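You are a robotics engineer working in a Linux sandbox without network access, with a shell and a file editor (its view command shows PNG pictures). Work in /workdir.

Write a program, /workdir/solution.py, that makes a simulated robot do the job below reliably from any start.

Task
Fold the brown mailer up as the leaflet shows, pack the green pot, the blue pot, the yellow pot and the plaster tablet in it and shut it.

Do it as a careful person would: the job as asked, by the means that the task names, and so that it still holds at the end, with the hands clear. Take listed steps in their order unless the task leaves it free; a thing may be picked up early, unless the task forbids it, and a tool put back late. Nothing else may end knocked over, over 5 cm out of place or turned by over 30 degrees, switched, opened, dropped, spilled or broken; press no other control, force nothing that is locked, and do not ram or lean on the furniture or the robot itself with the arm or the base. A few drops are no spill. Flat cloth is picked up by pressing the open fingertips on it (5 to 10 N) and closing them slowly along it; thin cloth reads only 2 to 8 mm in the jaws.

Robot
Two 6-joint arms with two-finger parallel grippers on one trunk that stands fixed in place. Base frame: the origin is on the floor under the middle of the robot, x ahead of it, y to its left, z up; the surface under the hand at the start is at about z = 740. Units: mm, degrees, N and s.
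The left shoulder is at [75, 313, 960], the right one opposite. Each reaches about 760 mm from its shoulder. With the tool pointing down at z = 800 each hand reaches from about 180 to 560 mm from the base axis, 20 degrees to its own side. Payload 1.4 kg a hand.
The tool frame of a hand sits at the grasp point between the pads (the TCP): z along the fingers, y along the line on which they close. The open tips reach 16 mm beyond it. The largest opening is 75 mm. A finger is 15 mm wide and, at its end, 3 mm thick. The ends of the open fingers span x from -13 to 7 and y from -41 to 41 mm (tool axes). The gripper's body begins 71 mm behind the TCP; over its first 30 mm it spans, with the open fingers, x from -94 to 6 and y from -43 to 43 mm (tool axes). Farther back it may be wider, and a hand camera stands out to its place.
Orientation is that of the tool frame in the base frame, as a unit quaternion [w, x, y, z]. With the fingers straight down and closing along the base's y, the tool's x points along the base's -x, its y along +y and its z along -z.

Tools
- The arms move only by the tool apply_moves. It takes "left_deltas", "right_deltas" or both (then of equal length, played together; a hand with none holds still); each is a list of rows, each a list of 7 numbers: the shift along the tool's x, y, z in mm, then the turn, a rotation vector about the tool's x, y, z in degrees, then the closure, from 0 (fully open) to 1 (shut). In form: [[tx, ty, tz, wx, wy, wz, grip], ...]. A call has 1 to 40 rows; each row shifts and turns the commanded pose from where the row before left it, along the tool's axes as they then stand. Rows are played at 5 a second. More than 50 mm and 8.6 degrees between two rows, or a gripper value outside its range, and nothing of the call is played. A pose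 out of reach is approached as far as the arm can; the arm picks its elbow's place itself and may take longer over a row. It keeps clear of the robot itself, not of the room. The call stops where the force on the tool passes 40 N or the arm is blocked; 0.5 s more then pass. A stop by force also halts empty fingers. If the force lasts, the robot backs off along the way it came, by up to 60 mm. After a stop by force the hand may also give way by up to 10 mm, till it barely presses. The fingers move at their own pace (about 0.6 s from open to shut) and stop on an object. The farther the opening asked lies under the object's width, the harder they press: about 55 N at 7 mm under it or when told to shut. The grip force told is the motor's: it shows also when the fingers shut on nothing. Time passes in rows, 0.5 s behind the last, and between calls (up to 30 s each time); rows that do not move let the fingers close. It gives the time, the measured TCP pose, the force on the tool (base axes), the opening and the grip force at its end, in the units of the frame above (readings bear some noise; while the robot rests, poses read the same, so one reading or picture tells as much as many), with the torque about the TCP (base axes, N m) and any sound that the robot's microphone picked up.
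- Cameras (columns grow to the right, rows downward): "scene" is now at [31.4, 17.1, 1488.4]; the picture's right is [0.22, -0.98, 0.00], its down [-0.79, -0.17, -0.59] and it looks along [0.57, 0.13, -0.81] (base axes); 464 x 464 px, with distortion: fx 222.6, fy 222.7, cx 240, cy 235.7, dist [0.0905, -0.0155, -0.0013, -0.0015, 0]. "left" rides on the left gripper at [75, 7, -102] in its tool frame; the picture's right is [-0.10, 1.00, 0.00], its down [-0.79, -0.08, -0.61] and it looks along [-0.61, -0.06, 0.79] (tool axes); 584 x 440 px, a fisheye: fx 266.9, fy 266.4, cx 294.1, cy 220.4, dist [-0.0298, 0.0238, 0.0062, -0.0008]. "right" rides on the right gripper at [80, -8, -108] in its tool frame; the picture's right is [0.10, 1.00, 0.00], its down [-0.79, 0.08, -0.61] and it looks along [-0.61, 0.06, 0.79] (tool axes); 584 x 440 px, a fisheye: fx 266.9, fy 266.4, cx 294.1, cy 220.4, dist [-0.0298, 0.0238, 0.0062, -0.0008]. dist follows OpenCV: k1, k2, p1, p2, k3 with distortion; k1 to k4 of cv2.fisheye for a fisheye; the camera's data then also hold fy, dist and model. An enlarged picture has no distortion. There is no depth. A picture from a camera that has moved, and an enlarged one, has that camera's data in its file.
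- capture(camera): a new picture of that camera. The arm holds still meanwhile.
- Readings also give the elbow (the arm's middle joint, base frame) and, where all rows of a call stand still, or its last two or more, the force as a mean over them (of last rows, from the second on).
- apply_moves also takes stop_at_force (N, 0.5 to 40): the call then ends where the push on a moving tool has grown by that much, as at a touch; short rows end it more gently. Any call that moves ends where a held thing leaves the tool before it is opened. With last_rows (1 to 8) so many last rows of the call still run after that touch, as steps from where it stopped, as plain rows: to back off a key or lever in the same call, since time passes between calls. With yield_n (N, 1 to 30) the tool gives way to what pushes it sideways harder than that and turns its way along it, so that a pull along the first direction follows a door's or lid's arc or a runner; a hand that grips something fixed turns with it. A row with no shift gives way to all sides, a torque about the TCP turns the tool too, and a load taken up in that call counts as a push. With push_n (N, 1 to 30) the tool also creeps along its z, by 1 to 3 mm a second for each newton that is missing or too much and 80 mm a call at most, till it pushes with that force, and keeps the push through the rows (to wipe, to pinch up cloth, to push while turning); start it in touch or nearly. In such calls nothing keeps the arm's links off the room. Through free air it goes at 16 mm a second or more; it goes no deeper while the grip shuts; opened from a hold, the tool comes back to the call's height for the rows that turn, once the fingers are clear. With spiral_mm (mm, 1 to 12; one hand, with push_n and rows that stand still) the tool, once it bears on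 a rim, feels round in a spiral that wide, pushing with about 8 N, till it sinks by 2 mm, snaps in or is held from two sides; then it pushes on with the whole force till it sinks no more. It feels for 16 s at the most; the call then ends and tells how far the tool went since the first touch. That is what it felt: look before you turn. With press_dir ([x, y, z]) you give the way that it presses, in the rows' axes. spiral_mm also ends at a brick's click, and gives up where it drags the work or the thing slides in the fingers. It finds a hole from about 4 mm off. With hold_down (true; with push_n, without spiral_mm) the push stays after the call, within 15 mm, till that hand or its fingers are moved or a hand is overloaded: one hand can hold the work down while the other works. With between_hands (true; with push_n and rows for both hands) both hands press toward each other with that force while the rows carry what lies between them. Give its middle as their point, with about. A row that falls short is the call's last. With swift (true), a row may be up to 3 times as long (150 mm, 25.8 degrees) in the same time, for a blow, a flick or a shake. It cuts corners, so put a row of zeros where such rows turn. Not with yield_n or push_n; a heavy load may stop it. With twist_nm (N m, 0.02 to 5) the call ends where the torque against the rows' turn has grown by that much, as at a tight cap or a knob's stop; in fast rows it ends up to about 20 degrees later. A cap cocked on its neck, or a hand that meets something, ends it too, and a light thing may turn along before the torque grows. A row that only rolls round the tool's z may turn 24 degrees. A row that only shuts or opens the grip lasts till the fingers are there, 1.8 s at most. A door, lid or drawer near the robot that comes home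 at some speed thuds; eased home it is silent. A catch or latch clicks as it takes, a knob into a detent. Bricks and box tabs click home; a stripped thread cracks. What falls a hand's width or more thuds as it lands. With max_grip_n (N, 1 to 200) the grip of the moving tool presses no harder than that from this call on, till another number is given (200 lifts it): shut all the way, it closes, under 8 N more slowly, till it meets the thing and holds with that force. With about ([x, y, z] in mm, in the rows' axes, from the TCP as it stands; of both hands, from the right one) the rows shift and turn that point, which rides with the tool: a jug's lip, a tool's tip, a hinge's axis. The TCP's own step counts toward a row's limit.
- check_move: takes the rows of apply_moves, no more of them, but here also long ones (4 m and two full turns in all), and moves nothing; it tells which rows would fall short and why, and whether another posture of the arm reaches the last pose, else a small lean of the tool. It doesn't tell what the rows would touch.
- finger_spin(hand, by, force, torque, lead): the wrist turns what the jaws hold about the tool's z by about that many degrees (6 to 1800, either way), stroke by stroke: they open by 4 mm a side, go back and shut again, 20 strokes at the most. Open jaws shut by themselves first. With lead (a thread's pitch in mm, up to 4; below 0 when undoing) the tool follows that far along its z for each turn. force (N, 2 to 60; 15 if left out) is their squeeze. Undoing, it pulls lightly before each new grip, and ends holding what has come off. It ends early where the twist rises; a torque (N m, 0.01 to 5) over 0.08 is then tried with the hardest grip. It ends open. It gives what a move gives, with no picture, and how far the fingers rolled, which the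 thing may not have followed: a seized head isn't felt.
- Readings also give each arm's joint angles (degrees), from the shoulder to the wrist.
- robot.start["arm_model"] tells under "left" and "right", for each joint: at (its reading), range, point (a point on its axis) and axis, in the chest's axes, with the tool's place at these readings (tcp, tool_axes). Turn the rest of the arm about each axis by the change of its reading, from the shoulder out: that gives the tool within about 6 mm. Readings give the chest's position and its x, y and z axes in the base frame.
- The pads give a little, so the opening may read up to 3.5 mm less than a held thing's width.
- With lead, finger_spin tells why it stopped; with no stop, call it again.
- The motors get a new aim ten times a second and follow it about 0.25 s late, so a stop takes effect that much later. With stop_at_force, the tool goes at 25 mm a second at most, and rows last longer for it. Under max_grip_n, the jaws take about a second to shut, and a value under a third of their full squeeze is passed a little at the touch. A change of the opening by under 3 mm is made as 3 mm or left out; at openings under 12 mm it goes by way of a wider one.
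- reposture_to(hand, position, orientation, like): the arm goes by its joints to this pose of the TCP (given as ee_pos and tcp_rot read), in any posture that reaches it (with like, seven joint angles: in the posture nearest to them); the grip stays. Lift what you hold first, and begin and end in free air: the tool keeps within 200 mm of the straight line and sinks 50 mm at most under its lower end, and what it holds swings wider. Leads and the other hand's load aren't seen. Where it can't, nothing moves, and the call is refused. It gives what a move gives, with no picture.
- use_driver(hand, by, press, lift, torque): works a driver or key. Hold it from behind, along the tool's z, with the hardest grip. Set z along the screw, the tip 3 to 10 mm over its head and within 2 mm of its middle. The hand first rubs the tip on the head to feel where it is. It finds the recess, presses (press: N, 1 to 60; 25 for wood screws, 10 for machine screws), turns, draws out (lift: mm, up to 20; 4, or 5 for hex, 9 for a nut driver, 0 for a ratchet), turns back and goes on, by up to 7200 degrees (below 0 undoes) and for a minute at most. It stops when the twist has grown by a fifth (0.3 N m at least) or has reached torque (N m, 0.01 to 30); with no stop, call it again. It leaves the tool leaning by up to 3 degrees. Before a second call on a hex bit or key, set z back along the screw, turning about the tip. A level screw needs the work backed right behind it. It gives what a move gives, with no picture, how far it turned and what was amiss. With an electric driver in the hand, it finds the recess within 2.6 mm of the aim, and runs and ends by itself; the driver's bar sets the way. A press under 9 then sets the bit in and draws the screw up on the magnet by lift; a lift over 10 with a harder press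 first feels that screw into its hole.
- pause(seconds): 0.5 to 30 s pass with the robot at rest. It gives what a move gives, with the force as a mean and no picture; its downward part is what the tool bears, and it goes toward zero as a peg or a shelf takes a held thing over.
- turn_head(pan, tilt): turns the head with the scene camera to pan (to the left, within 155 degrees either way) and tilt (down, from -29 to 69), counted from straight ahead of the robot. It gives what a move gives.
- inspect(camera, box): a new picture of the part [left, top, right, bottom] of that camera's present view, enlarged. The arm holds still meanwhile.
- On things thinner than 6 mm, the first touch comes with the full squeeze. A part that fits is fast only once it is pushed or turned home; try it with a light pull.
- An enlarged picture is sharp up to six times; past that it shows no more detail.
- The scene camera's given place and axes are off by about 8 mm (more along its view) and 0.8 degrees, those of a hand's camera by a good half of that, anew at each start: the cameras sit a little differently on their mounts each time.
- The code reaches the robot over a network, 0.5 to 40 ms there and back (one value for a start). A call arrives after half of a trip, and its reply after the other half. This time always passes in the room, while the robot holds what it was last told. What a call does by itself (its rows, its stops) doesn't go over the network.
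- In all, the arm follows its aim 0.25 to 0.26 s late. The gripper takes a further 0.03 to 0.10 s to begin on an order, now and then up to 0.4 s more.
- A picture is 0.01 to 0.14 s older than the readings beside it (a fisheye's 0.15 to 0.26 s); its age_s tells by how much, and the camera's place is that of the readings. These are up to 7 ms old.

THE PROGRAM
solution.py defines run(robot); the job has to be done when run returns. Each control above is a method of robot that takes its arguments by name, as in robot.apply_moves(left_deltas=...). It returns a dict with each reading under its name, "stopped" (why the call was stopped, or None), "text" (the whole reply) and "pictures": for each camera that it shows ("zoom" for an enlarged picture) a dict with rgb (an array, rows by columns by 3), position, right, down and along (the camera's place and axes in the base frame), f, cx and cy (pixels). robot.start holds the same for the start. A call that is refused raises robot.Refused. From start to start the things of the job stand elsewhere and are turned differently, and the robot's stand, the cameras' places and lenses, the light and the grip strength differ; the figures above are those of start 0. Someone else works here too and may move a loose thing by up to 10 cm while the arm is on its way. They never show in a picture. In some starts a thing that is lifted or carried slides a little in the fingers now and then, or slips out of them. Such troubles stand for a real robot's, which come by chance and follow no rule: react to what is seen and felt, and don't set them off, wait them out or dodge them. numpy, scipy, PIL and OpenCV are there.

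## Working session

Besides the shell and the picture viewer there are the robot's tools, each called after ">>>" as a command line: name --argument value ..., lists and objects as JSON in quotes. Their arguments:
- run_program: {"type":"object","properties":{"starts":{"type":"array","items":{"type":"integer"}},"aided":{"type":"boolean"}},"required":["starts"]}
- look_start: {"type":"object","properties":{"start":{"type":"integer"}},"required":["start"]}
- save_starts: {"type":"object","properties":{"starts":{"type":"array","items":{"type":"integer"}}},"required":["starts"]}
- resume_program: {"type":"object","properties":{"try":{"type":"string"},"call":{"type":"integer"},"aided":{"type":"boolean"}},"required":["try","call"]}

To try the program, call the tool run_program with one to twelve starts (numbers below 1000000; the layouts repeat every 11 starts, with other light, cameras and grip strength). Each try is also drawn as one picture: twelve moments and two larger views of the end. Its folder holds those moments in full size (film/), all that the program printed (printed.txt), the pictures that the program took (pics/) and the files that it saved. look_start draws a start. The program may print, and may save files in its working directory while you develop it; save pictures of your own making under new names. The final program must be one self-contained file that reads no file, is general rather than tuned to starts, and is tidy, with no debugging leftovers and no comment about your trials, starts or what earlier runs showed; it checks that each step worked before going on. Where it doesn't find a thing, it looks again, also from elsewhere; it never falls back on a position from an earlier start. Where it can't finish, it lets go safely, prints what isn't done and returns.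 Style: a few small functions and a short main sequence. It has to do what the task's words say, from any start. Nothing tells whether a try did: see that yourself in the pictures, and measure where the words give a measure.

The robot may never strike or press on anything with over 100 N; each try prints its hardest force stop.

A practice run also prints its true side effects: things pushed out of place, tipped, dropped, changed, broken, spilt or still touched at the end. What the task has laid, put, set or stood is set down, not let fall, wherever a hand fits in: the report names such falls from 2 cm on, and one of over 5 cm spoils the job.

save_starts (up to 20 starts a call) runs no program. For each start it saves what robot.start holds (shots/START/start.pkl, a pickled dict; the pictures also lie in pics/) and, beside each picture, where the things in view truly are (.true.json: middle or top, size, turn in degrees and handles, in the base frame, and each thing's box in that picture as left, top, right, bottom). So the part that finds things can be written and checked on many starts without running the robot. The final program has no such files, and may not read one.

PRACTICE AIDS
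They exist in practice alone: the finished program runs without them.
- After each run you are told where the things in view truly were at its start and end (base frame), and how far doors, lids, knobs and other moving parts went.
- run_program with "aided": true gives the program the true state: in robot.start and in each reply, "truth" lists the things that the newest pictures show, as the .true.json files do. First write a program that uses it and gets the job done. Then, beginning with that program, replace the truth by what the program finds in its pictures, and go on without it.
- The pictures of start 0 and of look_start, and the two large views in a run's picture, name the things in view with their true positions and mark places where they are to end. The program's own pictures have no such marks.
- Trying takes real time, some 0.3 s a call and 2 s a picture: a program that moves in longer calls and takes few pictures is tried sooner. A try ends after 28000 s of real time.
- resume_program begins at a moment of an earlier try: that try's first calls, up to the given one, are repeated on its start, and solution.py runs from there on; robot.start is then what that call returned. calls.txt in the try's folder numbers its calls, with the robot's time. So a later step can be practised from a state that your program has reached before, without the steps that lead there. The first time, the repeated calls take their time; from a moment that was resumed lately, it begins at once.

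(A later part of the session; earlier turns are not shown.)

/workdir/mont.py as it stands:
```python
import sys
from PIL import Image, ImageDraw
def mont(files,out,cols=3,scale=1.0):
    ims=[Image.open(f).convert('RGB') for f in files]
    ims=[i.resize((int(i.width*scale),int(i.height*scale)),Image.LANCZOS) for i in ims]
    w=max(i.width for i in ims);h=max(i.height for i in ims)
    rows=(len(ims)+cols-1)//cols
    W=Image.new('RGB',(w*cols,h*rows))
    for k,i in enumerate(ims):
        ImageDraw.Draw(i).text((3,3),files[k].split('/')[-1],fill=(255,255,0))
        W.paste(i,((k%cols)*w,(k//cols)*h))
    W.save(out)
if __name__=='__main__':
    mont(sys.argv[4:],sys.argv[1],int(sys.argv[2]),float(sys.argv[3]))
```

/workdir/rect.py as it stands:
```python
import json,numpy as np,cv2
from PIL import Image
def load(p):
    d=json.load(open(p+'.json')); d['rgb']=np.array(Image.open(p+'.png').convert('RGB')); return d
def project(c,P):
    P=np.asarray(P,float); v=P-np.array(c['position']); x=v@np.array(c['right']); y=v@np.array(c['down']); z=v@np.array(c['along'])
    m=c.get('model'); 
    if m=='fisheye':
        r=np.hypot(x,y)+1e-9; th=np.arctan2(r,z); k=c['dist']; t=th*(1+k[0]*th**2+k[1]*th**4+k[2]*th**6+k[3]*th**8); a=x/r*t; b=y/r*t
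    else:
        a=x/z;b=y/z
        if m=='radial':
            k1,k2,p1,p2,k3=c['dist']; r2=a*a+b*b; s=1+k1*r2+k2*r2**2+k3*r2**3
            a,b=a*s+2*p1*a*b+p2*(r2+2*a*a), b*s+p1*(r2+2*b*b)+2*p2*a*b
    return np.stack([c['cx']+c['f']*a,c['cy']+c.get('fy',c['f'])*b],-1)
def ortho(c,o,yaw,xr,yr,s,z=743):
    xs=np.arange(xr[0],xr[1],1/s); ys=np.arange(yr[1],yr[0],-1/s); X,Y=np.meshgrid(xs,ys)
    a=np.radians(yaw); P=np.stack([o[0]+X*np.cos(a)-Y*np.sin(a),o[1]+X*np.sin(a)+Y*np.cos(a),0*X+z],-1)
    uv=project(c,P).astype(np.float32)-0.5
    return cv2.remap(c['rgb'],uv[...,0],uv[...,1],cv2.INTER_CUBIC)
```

>>> run_program --starts '[0,1,8]' --aided true

```text
start 0: the program ran to its end; ended at 143 s after 129 calls; force stops 0; side effects: post box back is still touched; picture: runs/069_start0/film.png
truly, at the start (base frame, mm): brown mailer middle [416.0, 61.0, 741.0], turned -94.0 degrees; green pot middle [593.0, 257.0, 754.0], turned 108.0 degrees; brown mailer inside top [420.0, 60.0, 743.0], turned -94.0 degrees; blue pot middle [528.0, 335.0, 754.0], turned 101.0 degrees; yellow pot middle [586.0, -125.0, 754.0], turned 15.0 degrees; plaster tablet middle [559.0, -211.0, 750.0], turned -95.0 degrees; tall blue weir middle [500.0, -400.0, 784.0], turned -90.0 degrees; middle yellow weir middle [500.0, -440.0, 779.0], turned -90.0 degrees; trap lid middle [388.0, -595.0, 753.0], turned -90.0 degrees; low green weir middle [500.0, -360.0, 774.0], turned -90.0 degrees; trap tank middle [570.0, -609.0, 792.0], turned -90.0 degrees; brown mailer left inner wall middle [428.0, 246.0, 741.0], turned to 0.0 degrees (shut 90.0, open 0.0); brown mailer right inner wall middle [404.0, -125.0, 741.0], turned to 0.0 degrees (shut 90.0, open 0.0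); brown mailer left wall top middle [426.0, 218.0, 741.0], turned to 0.0 degrees (shut 90.0, open 0.0); plate middle [680.0, 690.0, 831.0], turned 90.0 degrees; brown mailer left front ear middle [351.0, 186.0, 741.0], turned to -0.0 degrees (shut 90.0, open 0.0)
truly, at the end (base frame, mm): brown mailer middle [416.0, 61.0, 742.0], turned -94.0 degrees; green pot middle [449.0, 338.0, 754.0], turned 118.0 degrees; brown mailer inside top [420.0, 60.0, 743.0], turned -94.0 degrees; blue pot middle [528.0, 335.0, 754.0], turned 101.0 degrees; brown mailer back wall middle [490.0, 56.0, 741.0], turned to -0.0 degrees (shut 90.0, open 0.0); brown mailer right back ear middle [481.0, -65.0, 742.0], turned to 0.1 degrees (shut 90.0, open 0.0); brown mailer lid middle [563.0, 51.0, 741.0], turned to 0.1 degrees (shut 90.0, open 0.0); brown mailer front wall middle [342.0, 66.0, 742.0], turned to -0.0 degrees (shut 90.0, open 0.0); brown mailer right lid wing middle [556.0, -59.0, 742.0], turned to 0.1 degrees (shut 90.0, open 0.0); brown mailer left front ear middle [351.0, 186.0, 742.0], turned to -0.0 degrees (shut 90.0, open 0.0); brown mailer right outer wall middle [407.0, -68.0, 742.0], turned to 0.0 degrees (shut 90.0, open 0.0); brown mailer left outer wall middle [424.0, 189.0, 742.0], turned to -0.0 degrees (shut 90.0, open 0.0); brown mailer right wall top middle [406.0, -97.0, 742.0], turned to -0.0 degrees (shut 90.0, open 0.0); brown mailer tuck flap middle [632.0, 46.0, 742.0], turned to -0.0 degrees (shut 90.0, open 0.0); brown mailer left wall top middle [426.0, 218.0, 742.0], turned to -0.0 degrees (shut 90.0, open 0.0); brown mailer left back ear middle [497.0, 177.0, 742.0], turned to 0.1 degrees (shut 90.0, open 0.0)
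truly, parts that move: brown mailer left inner wall turns from 90 (shut) to 0 (open) degrees: 0 at the start, 0 to 0 on the way, 0 at the end; brown mailer right inner wall turns from 90 (shut) to 0 (open) degrees: 0 at the start, 0 to 0 on the way, 0 at the end; brown mailer left wall top turns from 90 (shut) to 0 (open) degrees: 0 at the start, 0 to 0 on the way, -0 at the end; brown mailer left front ear turns from 90 (shut) to 0 (open) degrees: -0 at the start, -0 to -0 on the way, -0 at the end; brown mailer left outer wall turns from 90 (shut) to 0 (open) degrees: -0 at the start, -0 to -0 on the way, -0 at the end; brown mailer left back ear turns from 90 (shut) to 0 (open) degrees: 0 at the start, 0 to 0.1 on the way, 0.1 at the end; brown mailer front wall turns from 90 (shut) to 0 (open) degrees: 0 at the start, 0 to 0 on the way, -0 at the end; brown mailer left lid wing turns from 90 (shut) to 0 (open) degrees: 0 at the start, 0 to 0 on the way, 0 at the end
TROUBLE walls the arms were in each other's way

start 1: the program ran to its end; ended at 136 s after 118 calls; force stops 0; side effects: none; picture: runs/069_start1/film.png
truly, at the start (base frame, mm): brown mailer middle [437.0, 119.0, 741.0], turned -81.0 degrees; green pot middle [666.0, 391.0, 754.0], turned 88.0 degrees; brown mailer inside top [441.0, 119.0, 743.0], turned -81.0 degrees; blue pot middle [406.0, 400.0, 754.0], turned 85.0 degrees; yellow pot middle [614.0, -112.0, 754.0], turned -114.0 degrees; plaster tablet middle [485.0, -141.0, 750.0], turned -28.0 degrees; trap lid middle [438.0, -545.0, 753.0], turned -90.0 degrees; brown mailer left front ear middle [345.0, 226.0, 741.0], turned to -0.0 degrees (shut 90.0, open 0.0); brown mailer left wall top middle [411.0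, 274.0, 741.0], turned to 0.0 degrees (shut 90.0, open 0.0); brown mailer left inner wall middle [407.0, 302.0, 741.0], turned to 0.0 degrees (shut 90.0, open 0.0); middle yellow weir middle [550.0, -390.0, 779.0], turned -90.0 degrees; brown mailer left outer wall middle [416.0, 246.0, 741.0], turned to -0.0 degrees (shut 90.0, open 0.0); tall blue weir middle [550.0, -350.0, 784.0], turned -90.0 degrees; low green weir middle [550.0, -310.0, 774.0], turned -90.0 degrees; brown mailer front wall middle [363.0, 107.0, 741.0], turned to 0.0 degrees (shut 90.0, open 0.0); brown mailer left back ear middle [489.0, 250.0, 741.0], turned to 0.0 degrees (shut 90.0, open 0.0)
truly, at the end (base frame, mm): brown mailer middle [441.0, 64.0, 742.0], turned -86.0 degrees; green pot middle [536.0, 370.0, 754.0], turned 86.0 degrees; brown mailer inside top [445.0, 64.0, 743.0], turned -86.0 degrees; blue pot middle [406.0, 400.0, 754.0], turned 85.0 degrees; plaster tablet middle [552.0, -221.0, 750.0], turned -81.0 degrees; brown mailer right outer wall middle [450.0, -65.0, 742.0], turned to 0.2 degrees (shut 90.0, open 0.0); brown mailer right back ear middle [522.0, -52.0, 742.0], turned to 0.3 degrees (shut 90.0, open 0.0); brown mailer front wall middle [367.0, 59.0, 742.0], turned to 0.4 degrees (shut 90.0, open 0.0); brown mailer right wall top middle [452.0, -94.0, 742.0], turned to 0.1 degrees (shut 90.0, open 0.0); brown mailer left front ear middle [360.0, 179.0, 742.0], turned to 0.0 degrees (shut 90.0, open 0.0); brown mailer right inner wall middle [454.0, -122.0, 742.0], turned to 0.1 degrees (shut 90.0, open 0.0); brown mailer right front ear middle [376.0, -62.0, 742.0], turned to 0.0 degrees (shut 90.0, open 0.0); brown mailer right lid wing middle [596.0,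 -36.0, 742.0], turned to 0.1 degrees (shut 90.0, open 0.0); brown mailer back wall middle [515.0, 69.0, 742.0], turned to 0.0 degrees (shut 90.0, open 0.0); brown mailer left outer wall middle [432.0, 192.0, 742.0], turned to 0.4 degrees (shut 90.0, open 0.0); brown mailer left wall top middle [430.0, 221.0, 742.0], turned to -0.0 degrees (shut 90.0, open 0.0)
truly, parts that move: brown mailer left front ear turns from 90 (shut) to 0 (open) degrees: -0 at the start, -0 to -0 on the way, 0 at the end; brown mailer left wall top turns from 90 (shut) to 0 (open) degrees: 0 at the start, 0 to 0 on the way, -0 at the end; brown mailer left inner wall turns from 90 (shut) to 0 (open) degrees: 0 at the start, 0 to 0 on the way, -0 at the end; brown mailer left outer wall turns from 90 (shut) to 0 (open) degrees: -0 at the start, -0 to 0.6 on the way, 0.4 at the end; brown mailer front wall turns from 90 (shut) to 0 (open) degrees: 0 at the start, 0 to 0.4 on the way, 0.4 at the end; brown mailer left back ear turns from 90 (shut) to 0 (open) degrees: 0 at the start, 0 to 0.3 on the way, 0.3 at the end; brown mailer back wall turns from 90 (shut) to 0 (open) degrees: -0 at the start, -0 to 0.1 on the way, 0 at the end; brown mailer lid turns from 90 (shut) to 0 (open) degrees: -0 at the start, -0 to -0 on the way, -0 at the end
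TROUBLE walls a place is out of reach

start 8: the program ran to its end; ended at 77 s after 50 calls; force stops 0; side effects: post skim is still touched; picture: runs/069_start8/film.png
truly, at the start (base frame, mm): brown mailer middle [362.0, 94.0, 741.0], turned -127.0 degrees; green pot middle [274.0, 293.0, 754.0], turned 148.0 degrees; brown mailer inside top [365.0, 92.0, 743.0], turned -127.0 degrees; blue pot middle [394.0, 297.0, 754.0], turned 88.0 degrees; yellow pot middle [589.0, -264.0, 754.0], turned 10.0 degrees; plaster tablet middle [337.0, -213.0, 750.0], turned 156.0 degrees; brown mailer right wall top middle [267.0, -33.0, 741.0], turned to 0.0 degrees (shut 90.0, open 0.0); brown mailer right inner wall middle [251.0, -55.0, 741.0], turned to 0.0 degrees (shut 90.0, open 0.0); brown mailer right outer wall middle [285.0, -9.0, 741.0], turned to -0.0 degrees (shut 90.0, open 0.0); brown mailer right back ear middle [348.0, -47.0, 741.0], turned to 0.0 degrees (shut 90.0, open 0.0); brown mailer right front ear middle [231.0, 41.0, 741.0], turned to -0.0 degrees (shut 90.0, open 0.0); brown mailer left front ear middle [375.0, 235.0, 741.0], turned to -0.0 degrees (shut 90.0, open 0.0); brown mailer right lid wing middle [415.0, -83.0, 741.0], turned to 0.0 degrees (shut 90.0, open 0.0); brown mailer front wall middle [302.0, 138.0, 741.0], turned to 0.0 degrees (shut 90.0, open 0.0); brown mailer back wall middle [422.0, 50.0, 741.0], turned to -0.0 degrees (shut 90.0, open 0.0); brown mailer left outer wall middle [439.0, 198.0, 741.0], turned to -0.0 degrees (shut 90.0, open 0.0)
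truly, at the end (base frame, mm): brown mailer middle [362.0, 94.0, 741.0], turned -127.0 degrees; green pot middle [274.0, 293.0, 754.0], turned 148.0 degrees; brown mailer inside top [365.0, 92.0, 743.0], turned -127.0 degrees; blue pot middle [394.0, 297.0, 754.0], turned 88.0 degrees; yellow pot middle [589.0, -264.0, 754.0], turned 10.0 degrees; plaster tablet middle [388.0, -267.0, 750.0], turned 154.0 degrees; low green weir middle [450.0, -360.0, 774.0], turned -90.0 degrees; tall blue weir middle [450.0, -400.0, 784.0], turned -90.0 degrees; brown mailer right lid wing middle [415.0, -83.0, 741.0], turned to 0.0 degrees (shut 90.0, open 0.0); middle yellow weir middle [450.0, -440.0, 779.0], turned -90.0 degrees; brown mailer right back ear middle [348.0, -47.0, 741.0], turned to 0.0 degrees (shut 90.0, open 0.0); brown mailer right inner wall middle [251.0, -55.0, 741.0], turned to 0.0 degrees (shut 90.0, open 0.0); brown mailer right wall top middle [267.0, -33.0, 741.0], turned to 0.0 degrees (shut 90.0, open 0.0); brown mailer left front ear middle [375.0, 235.0, 741.0], turned to -0.0 degrees (shut 90.0, open 0.0); brown mailer right outer wall middle [285.0, -9.0, 741.0], turned to -0.0 degrees (shut 90.0, open 0.0); brown mailer tuck flap middle [535.0, -35.0, 741.0], turned to -0.0 degrees (shut 90.0, open 0.0)
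truly, parts that move: brown mailer right wall top turns from 90 (shut) to 0 (open) degrees: 0 at the start, 0 to 0 on the way, 0 at the end; brown mailer right inner wall turns from 90 (shut) to 0 (open) degrees: 0 at the start, 0 to 0 on the way, 0 at the end; brown mailer right outer wall turns from 90 (shut) to 0 (open) degrees: -0 at the start, -0 to -0 on the way, -0 at the end; brown mailer right back ear turns from 90 (shut) to 0 (open) degrees: 0 at the start, 0 to 0 on the way, 0 at the end; brown mailer right front ear turns from 90 (shut) to 0 (open) degrees: -0 at the start, -0 to -0 on the way, -0 at the end; brown mailer left front ear turns from 90 (shut) to 0 (open) degrees: -0 at the start, -0 to -0 on the way, -0 at the end; brown mailer right lid wing turns from 90 (shut) to 0 (open) degrees: 0 at the start, 0 to 0 on the way, 0 at the end; brown mailer front wall turns from 90 (shut) to 0 (open) degrees: 0 at the start, 0 to 0 on the way, 0 at the end
TROUBLE clear the plaster tablet is not in the hand
```

```bash
cd /workdir; for s in 0 1 8; do echo "--- $s"; grep -v "survey" runs/069_start$s/log.txt | cut -c1-200; done; grep -h "cal " runs/069_start*/log.txt
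```

```text
--- 0
29@59 cal 22 41 [-4.2 -2.4 -0. ] [-1.9 15.9 -6.1] (array([ 0.2, -0.5,  0.6,  0.2,  0.2, -0.5]), array([  0.9,   1.5, -18.4])) (array([-1. , -0.1,  0.3,  1.3, -1.4, -3.7]), array([ 3.6, -4.1,  0.4]))
41@65   . pick 102 r [174 183 128] off [-1  2  2] w75.0 F 16
42@66   . pick 104 r [174 183 128] off [-2  2  2] w75.0 F 9
44@67   . pick 104 r [176 184  48] off [-1  2  4] w75.0 F 3
46@69   . pick 108 r [178 184   5] off [0 0 2] w75.0 F 5
47@72   . pick 109 r [178 184   5] off [ 0 -1 -3] w34.6 F 3
48@74   . park 126 r [334 114  45] off [ 0 -2 -4] w34.6 F 9
49@76   . park 127 r [334 114   2] off [ 0 -1  0] w34.6 F 4
50@79   . park 129 r [334 113  92] off [ 0 -1 -1] w56.4 F 5
60@80   . search 77 l [ 293 -123  200] off [ 1  0 -1] w75.0 F 8
61@82   . search 77 r [425 -72 200] off [-1 -1  0] w75.0 F 6
67@84   . search 82 l [270 -31 260] off [-1  0 -1] w75.0 F 9
69@86   . search 85 l [ 293 -123  200] off [-1  1  0] w75.0 F 7
70@88   . search 82 l [ 60 -16 260] off [-2 -3 -2] w75.0 F 10
72@91   . search 85 l [ 293 -123  200] off [ 0  0 -1] w75.0 F 5
73@92   . search 82 r [388  16 260] off [-1 -1 -1] w75.0 F 9
75@94   . search 85 r [425 -72 200] off [-1  0  0] w75.0 F 7
79@98   . pick 102 l [208 164 128] off [-3  3  2] w75.0 F 0
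80@98   . pick 104 l [208 164 128] off [-3  2  1] w75.0 F 7
82@100   . pick 104 l [208 166  48] off [-2  1  2] w75.0 F 9
84@102   . pick 108 l [207 166   5] off [-3 -1  0] w75.0 F 10
85@105   . pick 109 l [207 166   5] off [-1 -1 -2] w34.6 F 5
86@107   . park 126 l [283  15  46] off [-2 -2 -3] w34.6 F 3
87@110   . park 127 l [283  15   3] off [-1  0  0] w34.6 F 2
88@112   . park 129 l [282  14  92] off [-3 -1 -2] w56.6 F 3
98@115   . search 77 l [ 293 -123  200] off [-4  0  0] w74.6 F 3
99@116   . search 77 r [425 -72 200] off [-1 -1 -1] w75.0 F 3
105@118   . search 82 l [270 -31 260] off [-2  0 -2] w74.6 F 11
107@119   . search 85 l [ 293 -123  200] off [-1  1 -1] w74.6 F 8
108@122   . search 82 l [ 60 -16 260] off [-1 -1 -1] w74.6 F 7
110@124   . search 85 l [ 293 -123  200] off [-1  0 -1] w74.6 F 8
111@126   . search 82 r [388  16 260] off [-1  0 -2] w75.0 F 11
113@128   . search 85 r [425 -72 200] off [-1  0  0] w75.0 F 1
117@129 == done clear 11:15:48
118@129 look lay_square - q0.97 [412  59 -94] err [-0.1  0.   0. ] 
119@130 == done square 11:15:51
120@130 look raise_walls - q0.97 [412  59 -94] err [-0.1  0.   0. ] 
121@130 look lay_square - q0.97 [412  59 -94] err [-0.2  0.   0. ] 
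122@135   . lift_front 79 l [  40 -112   55] off [ 1 -2 -1] w63.6 F 1
124@135 look lift_front l q0.89 [411  57 -94] err [-0.9 -1.4 -0.3] 
125@139   . lift_front 81 r [35 82 70] off [0 0 1] w0.0 F 15
126@142   ! right hand out of reach, approached as far as the arm can row 11 (row 11: the arm would meet the other arm; short by 14.0 mm and 2.0 degrees)
126@142   . lift_front 82 r [35 82  3] off [ 1 -6 -3] w0.0 F 20
126@142 TROUBLE walls the arms were in each other's way
--- 1
29@58 cal 18 44 [ 0.6 -2.8 -0.3] [ 6.1  3.1 -8.8] (array([ 1.9, -0.6,  0.1, -1.2,  3.1, -2.1]), array([-1.7,  0.9,  0.5])) (array([-0. , -0.1, -0.2,  0.5,  1.4, -2.8]), array([ 0.2, -1.4,  3.2]))
41@64   . pick 102 r [265   5 128] off [-1  0  0] w74.9 F 11
42@65   . pick 104 r [265   5 128] off [-1  0  1] w74.9 F 6
44@66   . pick 104 r [266   5  48] off [0 1 1] w74.9 F 6
46@68   . pick 108 r [268   5   5] off [1 1 0] w74.9 F 4
47@70   . pick 109 r [268   5   5] off [ 1  0 -3] w47.3 F 2
48@72   . park 126 r [357  60  45] off [ 0 -1 -2] w47.3 F 12
49@74   . park 127 r [357  60   2] off [1 0 1] w47.3 F 4
50@77   . park 129 r [358  60  93] off [ 1  0 -4] w69.4 F 10
60@79   . pick 102 r [256 139 129] off [1 3 0] w74.9 F 18
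61@80   . pick 104 r [256 139 129] off [-1  4  1] w74.9 F 10
63@81   . pick 104 r [257 142  49] off [-2  3  2] w74.9 F 4
65@83   . pick 108 r [258 142   6] off [-1  0  1] w74.9 F 9
66@85   . pick 109 r [258 142   6] off [-2  0  0] w34.6 F 4
67@89   . park 126 r [415 -58  47] off [ 0 -2 -3] w34.6 F 7
68@91   . park 127 r [415 -58   4] off [ 0 -1 -1] w34.6 F 4
69@93   . park 129 r [415 -59  94] off [ 0  0 -1] w56.4 F 5
79@97   . pick 102 l [232 275 129] off [-3  1  2] w74.9 F 14
80@98   . pick 104 l [232 275 129] off [-3  1  2] w74.9 F 8
82@99   . pick 104 l [226 284  49] off [-3  0  1] w74.9 F 7
84@101   . pick 108 l [228 288   6] off [-3  0  2] w74.9 F 5
85@104   . pick 109 l [228 288   6] off [-3  2  3] w33.8 F 5
86@105   . park 126 l [233 162  51] off [-3 -1 -3] w33.8 F 10
87@108   . park 127 l [233 162   8] off [-1 -2 -2] w33.8 F 2
88@110   . park 129 l [232 160  96] off [-4  0 -3] w55.6 F 5
98@112 == done clear 11:15:02
99@112 look lay_square - q0.97 [437 116 -81] err [-0.3 -0.   0. ] 
100@114   . drag 199 l [90 52 58] off [-2 -1 -2] w0.0 F 2
101@117   . drag 199 r [90 38 58] off [ 0 -1  0] w0.0 F 16
102@119   . drag 200 l [90 52  3] off [-1 -1  1] w0.0 F 17
102@119   . drag 200 r [90 38  3] off [-1 -1  0] w0.0 F 16
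103@123   . drag 201 l [ 5 58 58] off [ 1  0 -1] w0.0 F 6
103@123   . drag 201 r [171  18  58] off [ 0 -1 -1] w0.0 F 3
104@123 look lay_square - q0.98 [441  73 -85] err [-0.1  0.2  0.1] 
105@124   . drag 199 l [90 49 58] off [ 0  1 -3] w0.0 F 11
106@126   . drag 199 r [90 41 58] off [-1  0  0] w0.0 F 14
107@128   . drag 200 l [90 49  3] off [ 2 -1  0] w0.0 F 17
107@128   . drag 200 r [90 41  3] off [-1 -1  0] w0.0 F 16
108@131   . drag 201 l [52 55 58] off [0 3 1] w0.0 F 4
108@131   . drag 201 r [126  32  58] off [-2 -1 -1] w0.0 F 3
109@131 look lay_square - q0.98 [441  61 -87] err [-0.2 -0.  -0.3] 
110@132 == done square 11:15:53
111@132 look raise_walls - q0.98 [441  61 -87] err [-0.2  0.  -0.3] 
112@132 look lay_square - q0.98 [441  61 -87] err [-0.3  0.1 -0.3] 
113@135   . lift_front 79 l [  40 -112   55] off [ 2  0 -2] w64.0 F 6
115@135 look lift_front l q0.96 [442  62 -87] err [ 0.3  1.1 -0.5] 
115@135 TROUBLE walls a place is out of reach
--- 8
29@59 cal 21 44 [-3.5 12.   2.1] [  0.3   1.4 -10.5] (array([-2.1, -0.5,  0.9,  1.7,  0.2, -2.3]), array([-2.7,  2.9, -6.6])) (array([ 1.2, -0.2,  0.2, -1.8, -1. ,  1.5]), array([  5.3,  -1.1, -12. ])
41@66   . pick 102 r [263 164 128] off [ 0  1 -2] w75.0 F 4
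42@67   . pick 104 r [263 164 128] off [-1  1 -2] w75.0 F 2
44@69   . pick 104 r [263 164  48] off [ 1 -2 -1] w75.0 F 4
46@71   . pick 108 r [274 207   5] off [ 0 -1 13] w74.6 F 15
47@76   . pick 109 r [274 207   5] off [-4  6 14] w0.0 F 13
47@76 TROUBLE clear the plaster tablet is not in the hand
29@59 cal 22 41 [-4.2 -2.4 -0. ] [-1.9 15.9 -6.1] (array([ 0.2, -0.5,  0.6,  0.2,  0.2, -0.5]), array([  0.9,   1.5, -18.4])) (array([-1. , -0.1,  0.3,  1.3, -1.4, -3.7]), array([ 3.6, -4.1,  0.4]))
29@58 cal 18 44 [ 0.6 -2.8 -0.3] [ 6.1  3.1 -8.8] (array([ 1.9, -0.6,  0.1, -1.2,  3.1, -2.1]), array([-1.7,  0.9,  0.5])) (array([-0. , -0.1, -0.2,  0.5,  1.4, -2.8]), array([ 0.2, -1.4,  3.2]))
29@59 cal 21 44 [-3.5 12.   2.1] [  0.3   1.4 -10.5] (array([-2.1, -0.5,  0.9,  1.7,  0.2, -2.3]), array([-2.7,  2.9, -6.6])) (array([ 1.2, -0.2,  0.2, -1.8, -1. ,  1.5]), array([  5.3,  -1.1, -12. ]))
```

View /workdir/runs/069_start0/film.png

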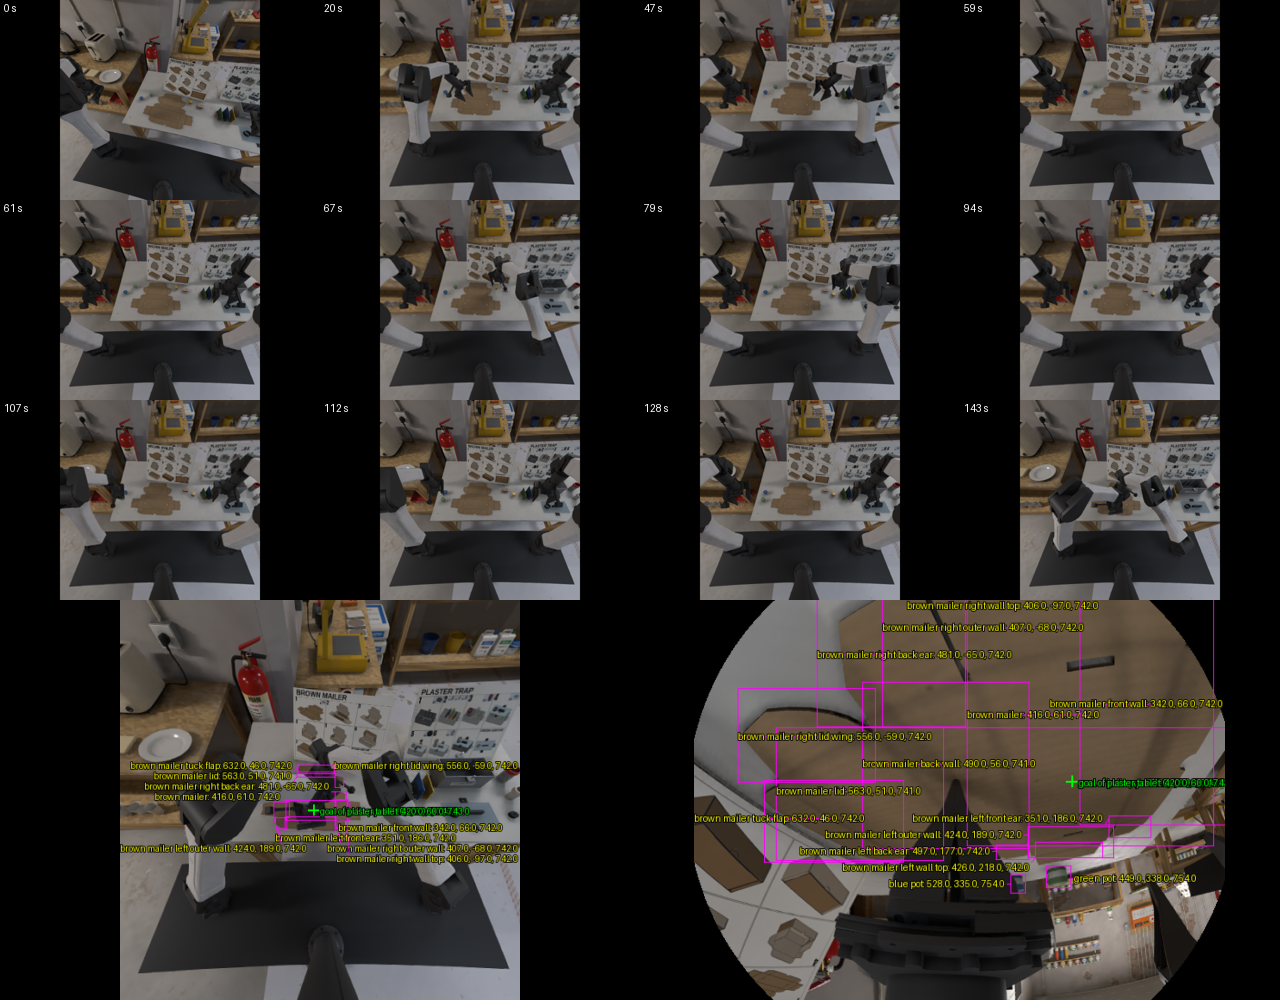

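```bash
cd /workdir; sed -n 78,103p s2.py; sed -n 136,156p s2.py; sed -n 204,260p s2.py; grep -n "def walltool" -A6 steps.py dev.py lib.py | head -30; grep -n "def endtool" -A4 steps.py dev.py lib.py s2.py| head
```

```text
def peek(b,*P):
    "truth of the parts round a point"
    if dev.DRY: return
    u=np.clip(project(b.r.capture(camera='scene')['pictures']['scene'],b.M(*P)),21,440); b.see('scene',[float(x) for x in(u[0]-20,u[1]-20,u[0]+20,u[1]+20)])
def pack(b,h,name,P,u,yaw=None,lean=15):
    M=b.M; b.setM(BASE); b.side[h]=0; A=radial(h,P,lean)
    if yaw is not None:
        d=np.array(P[:2])-[60,-300*SG[h]]; az=np.degrees(np.arctan2(d[1],d[0])); A=rv([0,0,(yaw+90-az+90)%180-90])@A
    off=A[:,2]*[1,1,0]*12+A[:,0]*[1,1,0]*3
    p=np.array([*P,0.])+off
    b.G(h,p+[0,0,200],A,0.05); b.W(h,[(p+[0,0,30],)],step=40); b.W(h,[(p+[0,0,7],)],step=10)
    b.W(h,[(p+[0,0,7],None,1)],max_grip_n=20); w=b.last[h+'_grip_width']; b.W(h,[(p+[0,0,200],)],step=40)
    b.setM(M); Q=walltool(h,90,lean); q=np.array([u,0,0.])+Q@(A.T@off)
    b.G(h,q+[0,-40,200],Q); b.W(h,[(q+[0,-15,100],)],step=40); look(b,h); b.W(h,[(q+[0,0,70],),(q+[0,0,22],)],step=20); b.W(h,[(q+[0,0,10],)],step=5)
    b.W(h,[(q+[0,0,10],None,1-(w+10)/75)]*2,max_grip_n=200); b.W(h,[(q+[0,0,60],),(q+[0,-15,100],),(q+[0,-40,200],)],step=40); b.see(h)
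    print('packed',name,w,[(np.round(b.M.inv(np.array(t['centre']))),t['tilt']) for t in b.last['truth'] if t['name']==name],b.box())
def home(b,h):
    M=b.M; b.setM(BASE); P=(330,-330*SG[h],200); b.G(h,P,radial(h,P,0)); b.setM(M)
def lidsay(b,m=''):
    if dev.DRY: return
    peek(b,0,40,130); b.see('scene',[150,170,370,350]); print(m,{k:round(b.A.get(k,-99)) for k in('Rlid wing','Llid wing','lid','tuck flap','back','front')},b.box())
def grab(b,h,U=55,lean=25):
    "pinch the front wall of the made-up tray"
    s=SG[h]; b.side[h]=0; b.lean=lean; Q=walltool(h,86,lean); p=lambda r:wallpt(s*U,0,86,r)
    b.G(h,p(100)+[s*30,-30,60],Q,.7); look(b,h); b.W(h,[(p(90),),(p(60),),(p(24),)],step=20); b.W(h,[(p(24),None,1),(p(24),None,1,(0,0,-8))]); note(b,h)
def wing(b,h,top=155,z=96,dwell=3):
def toptool(h,t,lean): return walltool(h,t,lean)
def top(b,h,U=35,lean=30,z=164):
    "pinch the upright lid by its flap"
    s=SG[h]; b.side[h]=0; Q=walltool(h,90,lean); p=np.array([s*U,50,z]); up=-Q[:,2]
    b.G(h,p+85*up,Q,.45); look(b,'scene'); b.W(h,[(p+50*up,),(p,)],step=20); b.W(h,[(p,None,g) for g in(.65,.8,.9,1,1)]+[(p,None,1,(0,0,-6))]); print('top',b.last[h+'_grip_width']); b.top=p,Q,up
def untop(b,h):
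    p,Q=b.tip(h),b.want[h][1]; up=-Q[:,2]; b.W(h,[(p,Q,1),(p,Q,.6),(p,Q,.6),(p+60*up,),(p+100*up+[SG[h]*80,0,0],)],step=25)
def wing3(b,h,z=100,w=45,dwell=3,spinz=8):
    s=SG[h]; Q=mir(h,rv([0,0,spinz])@tool(sph(33,180),spin(180))); b.side[h]=-np.sign(Q[1,1])
    pt=lambda u,v,w=w,F=(0,0,0),dz=0:((s*u,v,z+dz),Q,1-w/75,np.array(F)*[s,1,1])
    b.G(h,*pt(190,75,dz=70)[:3]); look(b,'scene'); b.W(h,[pt(150,75,dz=20),pt(112,75)],step=20)
    b.W(h,[pt(110,50,F=(0,-2,0)),pt(109,30,F=(-1.5,-2.5,0))],step=10); lidsay(b,b.tip(h))
    b.W(h,[pt(99,26,F=(-3,0,0)),pt(85,26,F=(-3,1,0)),pt(73,30,F=(-2,2,0))],step=10); lidsay(b,b.tip(h))
    b.W(h,[pt(72,32,26),pt(71,38,17),pt(71,43,10),pt(71,43,10)],step=10); b.last=b.r.pause(seconds=dwell); b.show(h); b.see(h); lidsay(b,(b.tip(h),b.last[h+'_grip_width'],b.last[h+'_finger_force']))
    b.W(h,[pt(72,36,24),pt(76,26,40),pt(100,22,45),pt(140,22,dz=20),pt(190,10,dz=60)],step=20); lidsay(b,'rest')
def flap2(b,h,top=74,lean=30,U=35,r=16,dwell=3,back=14):
    s=SG[h]
    def pt(a,up=0,g=1,N=0):
        Q=walltool(h,90-a,lean); return np.array([s*U,50+back*a/top,147])+r*e(90-a)-up*Q[:,2],Q,g,(0,0,-N)
    b.W(h,[pt(a,N=5) for a in np.linspace(0,top,8)],astep=8); b.last=b.r.pause(seconds=dwell); b.show(h); lidsay(b,b.tip(h))
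    b.W(h,[pt(a) for a in np.linspace(top,42,4)]+[pt(42,0,.7),pt(42,0,.7),pt(42,50,.7),pt(42,80,.7)],step=25,astep=8); lidsay(b,'rest')
def wing3(b,h,z=100,w=45,dwell=3,spinz=8):
    s=SG[h]; Q=mir(h,rv([0,0,spinz])@tool(sph(33,180),spin(180))); b.side[h]=-np.sign(Q[1,1])
    pt=lambda u,v,w=w,F=(0,0,0),dz=0:((s*u,v,z+dz),Q,1-w/75,np.array(F)*[s,1,1])
    b.G(h,*pt(190,75,dz=70)[:3]); look(b,'scene'); b.W(h,[pt(150,72,dz=20),pt(118,70)],step=20)
    b.W(h,[pt(118,42,F=(0,-2.5,0)),pt(116,29,F=(-1,-2.5,0)),pt(108,21,F=(-2.5,-1.5,0)),pt(96,19,F=(-3,0,0)),pt(82,22,F=(-3,1,0)),pt(73,28,F=(-2,2,0))],step=10)
    b.W(h,[pt(72,30,26),pt(71,35,17),pt(71,40,10),pt(71,41,7),pt(71,41,7,(0,0,-4))],step=10); b.last=b.r.pause(seconds=dwell); b.show(h); lidsay(b,(b.tip(h),b.last[h+'_grip_width'],b.last[h+'_finger_force']))
def unwing(b,h,z=100):
    s=SG[h]; Q=b.want[h][1]; pt=lambda u,v,w=45,dz=0:((s*u,v,z+dz),Q,1-w/75)
    b.W(h,[pt(72,36,18),pt(74,30,30),pt(80,22,40),pt(105,18),pt(140,18,dz=20),pt(210,10,dz=50)],step=20); lidsay(b,'rest')
def vtool(b,h,U=35,lean=28):
    QQ=lambda f:walltool(h,90-f,lean); d=lambda a:e(90-a); H=np.array([SG[h]*U,48.5,52.7])
    def pt(al,th,f,r=30,extra=2,Fn=0,Fz=0):
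        C=H+94*d(al); p=C+r*d(al+th)-2.5*d(al+th+90); j=np.array([0,np.cos(np.radians(f)),np.sin(np.radians(f))]); n=-d(al+90)
        w=((C+1.5*n-p)@n)/(j@n)+extra
        return p,QQ(f),1-w/75,Fn*d(al+th+90)+[0,0,-Fz]
    return pt,(lambda al,f,w,N=0,up=0:(H+[0,0,up]+68*d(al)-2*d(al+90),QQ(f),1-w/75,(0,0,-N))),-np.sign(QQ(0)[1,1])
def vgrip(b,h):
    s=SG[h]; pt,bk,front=vtool(b,h); b.side[h]=front
    p,Q,g,_=pt(0,10,0,33,36); b.G(h,p+[s*25,0,40],Q,g); look(b,"scene"); b.W(h,[pt(0,10,0,33,36),pt(0,30,0,33,24)],step=15)
    for seg in([pt(0,50,0,33,16,1.5),pt(0,70,0,32,10,4.5),pt(0,90,0,31,8,5.3)],[pt(0,106,0,30,6,5.3),pt(0,120,0,30,3,5.3)]):
        b.W(h,seg,step=10); b.see(h); lidsay(b,(b.tip(h),seg[-1][0],b.last[h+'_grip_width']))
def shut(b,h):
    pt,bk,front=vtool(b,h)
    for seg in([pt(10,120,0,Fn=4.5),pt(22,120,0,Fn=3,Fz=1),pt(35,120,5,Fn=1.5,Fz=2)],[pt(50,120,12,Fz=3),pt(60,120,18,Fz=3)],[pt(70,120,22,Fz=3)]):
        b.W(h,seg,step=10); b.see(h); lidsay(b,(b.tip(h),seg[-1][0],b.last[h+'_grip_width']))
    b.side[h]=-front
    b.W(h,[bk(71,12,40,2),bk(73,0,55,2),bk(78,0,70,3)],step=10); lidsay(b,b.tip(h))
    b.W(h,[bk(85,0,70,4),bk(92,0,70,6),bk(93,0,70,9)],step=6); b.last=b.r.pause(seconds=5); b.show(h); lidsay(b,b.tip(h))
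    b.W(h,[bk(90,0,70),bk(90,0,70,up=30),bk(90,0,70,up=100)],step=15); lidsay(b,'end')
def shut(b,h):
    pt,bk,front=vtool(b,h)
    for seg in([pt(10,120,8,Fz=4),pt(22,120,17,Fz=4),pt(35,120,26,Fz=4)],[pt(48,120,35,Fz=4),pt(58,120,42,Fz=4)],[pt(68,120,47,Fz=4)]):
        b.W(h,seg,step=10); b.see(h); lidsay(b,(b.tip(h),seg[-1][0],b.last[h+'_grip_width']))
    b.side[h]=-front
    b.W(h,[bk(70,35,33,4),bk(73,20,38,4),bk(78,5,50,4)],step=10); lidsay(b,b.tip(h))
    b.W(h,[bk(85,0,65,5),bk(92,0,70,7),bk(93,0,70,10)],step=6); b.last=b.r.pause(seconds=5); b.show(h); lidsay(b,b.tip(h))
    b.W(h,[bk(90,0,70),bk(90,0,70,up=30),bk(90,0,70,up=100)],step=15); lidsay(b,'end'); b.r.pause(seconds=10); lidsay(b,'end')
dev.py:93:def walltool(h,theta,lean): return rv([90-theta,0,0])@rv([0,SG[h]*lean,0])@tool([0,0,-1],[SG[h],0,0])
dev.py-94-DRY=False
dev.py-95-def dump(b,name):
dev.py-96-    if DRY: return
dev.py-97-    b.last=b.r.pause(seconds=.5); pickle.dump({k:v for k,v in b.last.items() if k!='pictures'},open(f'/workdir/last_{name}.pkl','wb')); print('DUMP',name,b.last['clock'])
dev.py-98-    d={k:v for k,v in b.__dict__.items() if k not in('r','last','log','k')}; pickle.dump(d,open(f'/workdir/state_{name}.pkl','wb'))
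dev.py-99-def restore(b,name): b.__dict__.update(pickle.load(open(f'/workdir/state_{name}.pkl','rb')))
```

```bash
cd /workdir; ls runs/069_start8/pics | tail -8; ls runs/069_start0/pics | sed -n '48,100p' | tr '\n' ' '; sed -n 50,66p runs/069_start0/calls.txt | cut -c1-150
```

```text
055_right.json
055_right.png
059_zoom.json
059_zoom.png
060_left.json
060_left.png
061_right.json
061_right.png
045_zoom.png 046_scene.json 046_scene.png 047_zoom.json 047_zoom.png 048_scene.json 048_scene.png 051_right.json 051_right.png 054_right.json 054_right.png 061_scene.json 061_scene.png 062_zoom.json 062_zoom.png 063_scene.json 063_scene.png 064_zoom.json 064_zoom.png 065_scene.json 065_scene.png 066_zoom.json 066_zoom.png 067_zoom.json 067_zoom.png 068_zoom.json 068_zoom.png 069_zoom.json 069_zoom.png 072_scene.json 072_scene.png 073_zoom.json 073_zoom.png 074_zoom.json 074_zoom.png 075_zoom.json 075_zoom.png 076_zoom.json 076_zoom.png 078_left.json 078_left.png 082_left.json 082_left.png 085_right.json 085_right.png 088_scene.json 088_scene.png 089_zoom.json 089_zoom.png 090_scene.json 090_scene.png 093_left.json 093_left.png 50 78.9 s apply_moves
51 78.9 s capture
52 79.0 s inspect
53 79.1 s capture
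54 79.2 s inspect
55 79.2 s capture
56 79.3 s inspect
57 79.4 s inspect
58 79.5 s inspect
59 79.5 s inspect
60 80.3 s apply_moves
61 82.3 s apply_moves
62 82.3 s capture
63 82.4 s inspect
64 82.5 s inspect
65 82.6 s inspect
66 82.6 s inspect
```

```bash
cd /workdir; ls runs/069_start8/pics | grep png | tail -12 | tr '\n' ' '; p=runs/069_start0/pics; q=runs/069_start8/pics; python3 mont.py m.png 3 0.8 $p/065_scene.png $p/066_zoom.png $p/067_zoom.png $q/051_right.png $q/055_right.png $q/061_right.png
```

```text
043_scene.png 044_zoom.png 045_scene.png 046_zoom.png 047_scene.png 048_zoom.png 049_scene.png 053_right.png 055_right.png 059_zoom.png 060_left.png 061_right.png Traceback (most recent call last):
  File "/workdir/mont.py", line 14, in <module>
    mont(sys.argv[4:],sys.argv[1],int(sys.argv[2]),float(sys.argv[3]))
    ~~~~^^^^^^^^^^^^^^^^^^^^^^^^^^^^^^^^^^^^^^^^^^^^^^^^^^^^^^^^^^^^^^
  File "/workdir/mont.py", line 4, in mont
    ims=[Image.open(f).convert('RGB') for f in files]
         ~~~~~~~~~~^^^
    fp = builtins.open(filename, "rb")
FileNotFoundError: [Errno 2] No such file or directory: 'runs/069_start8/pics/051_right.png'
```

View /workdir/m.png

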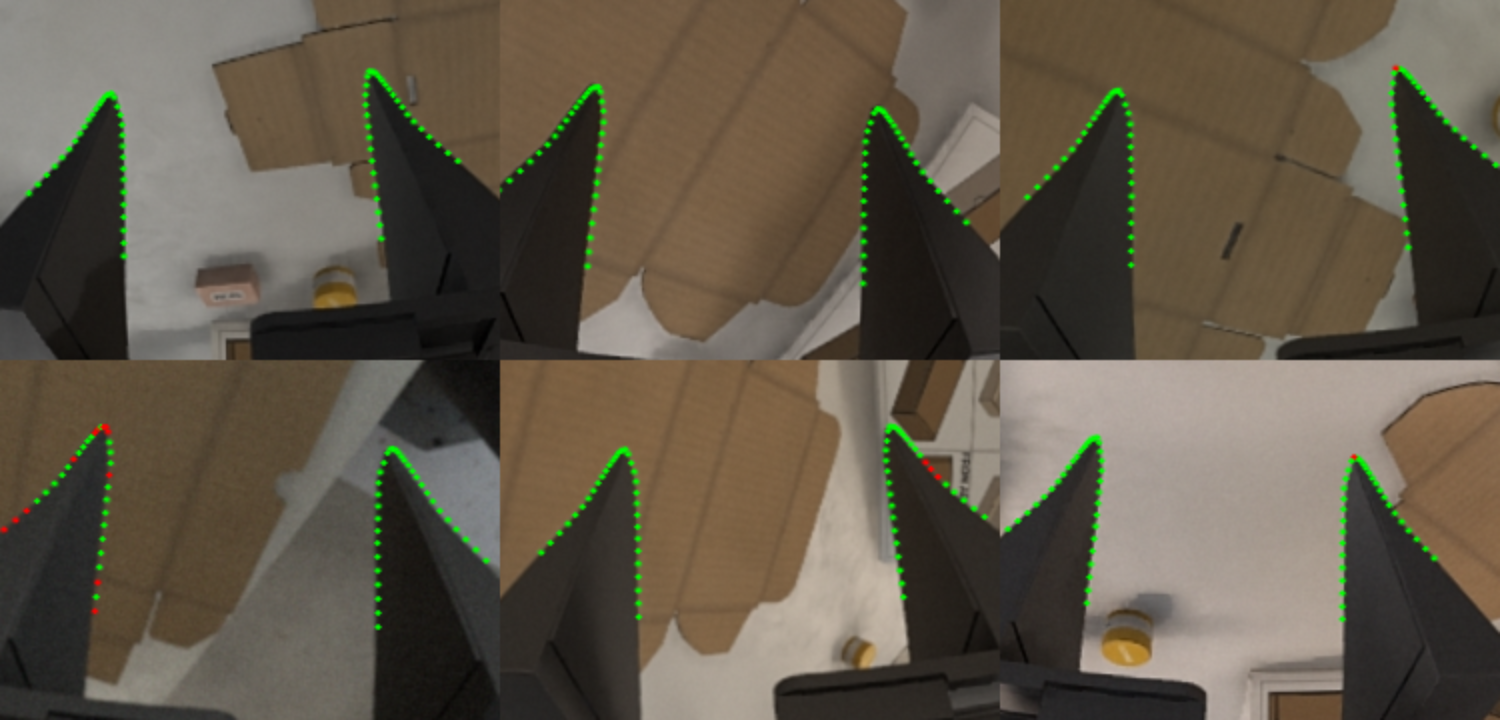

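```bash
cd /workdir; p=runs/069_start0/pics; q=runs/069_start8/pics; python3 mont.py m.png 3 0.85 $p/065_scene.png $p/066_zoom.png $p/067_zoom.png $q/053_right.png $q/055_right.png $q/061_right.png
```

```text
(no output)
```

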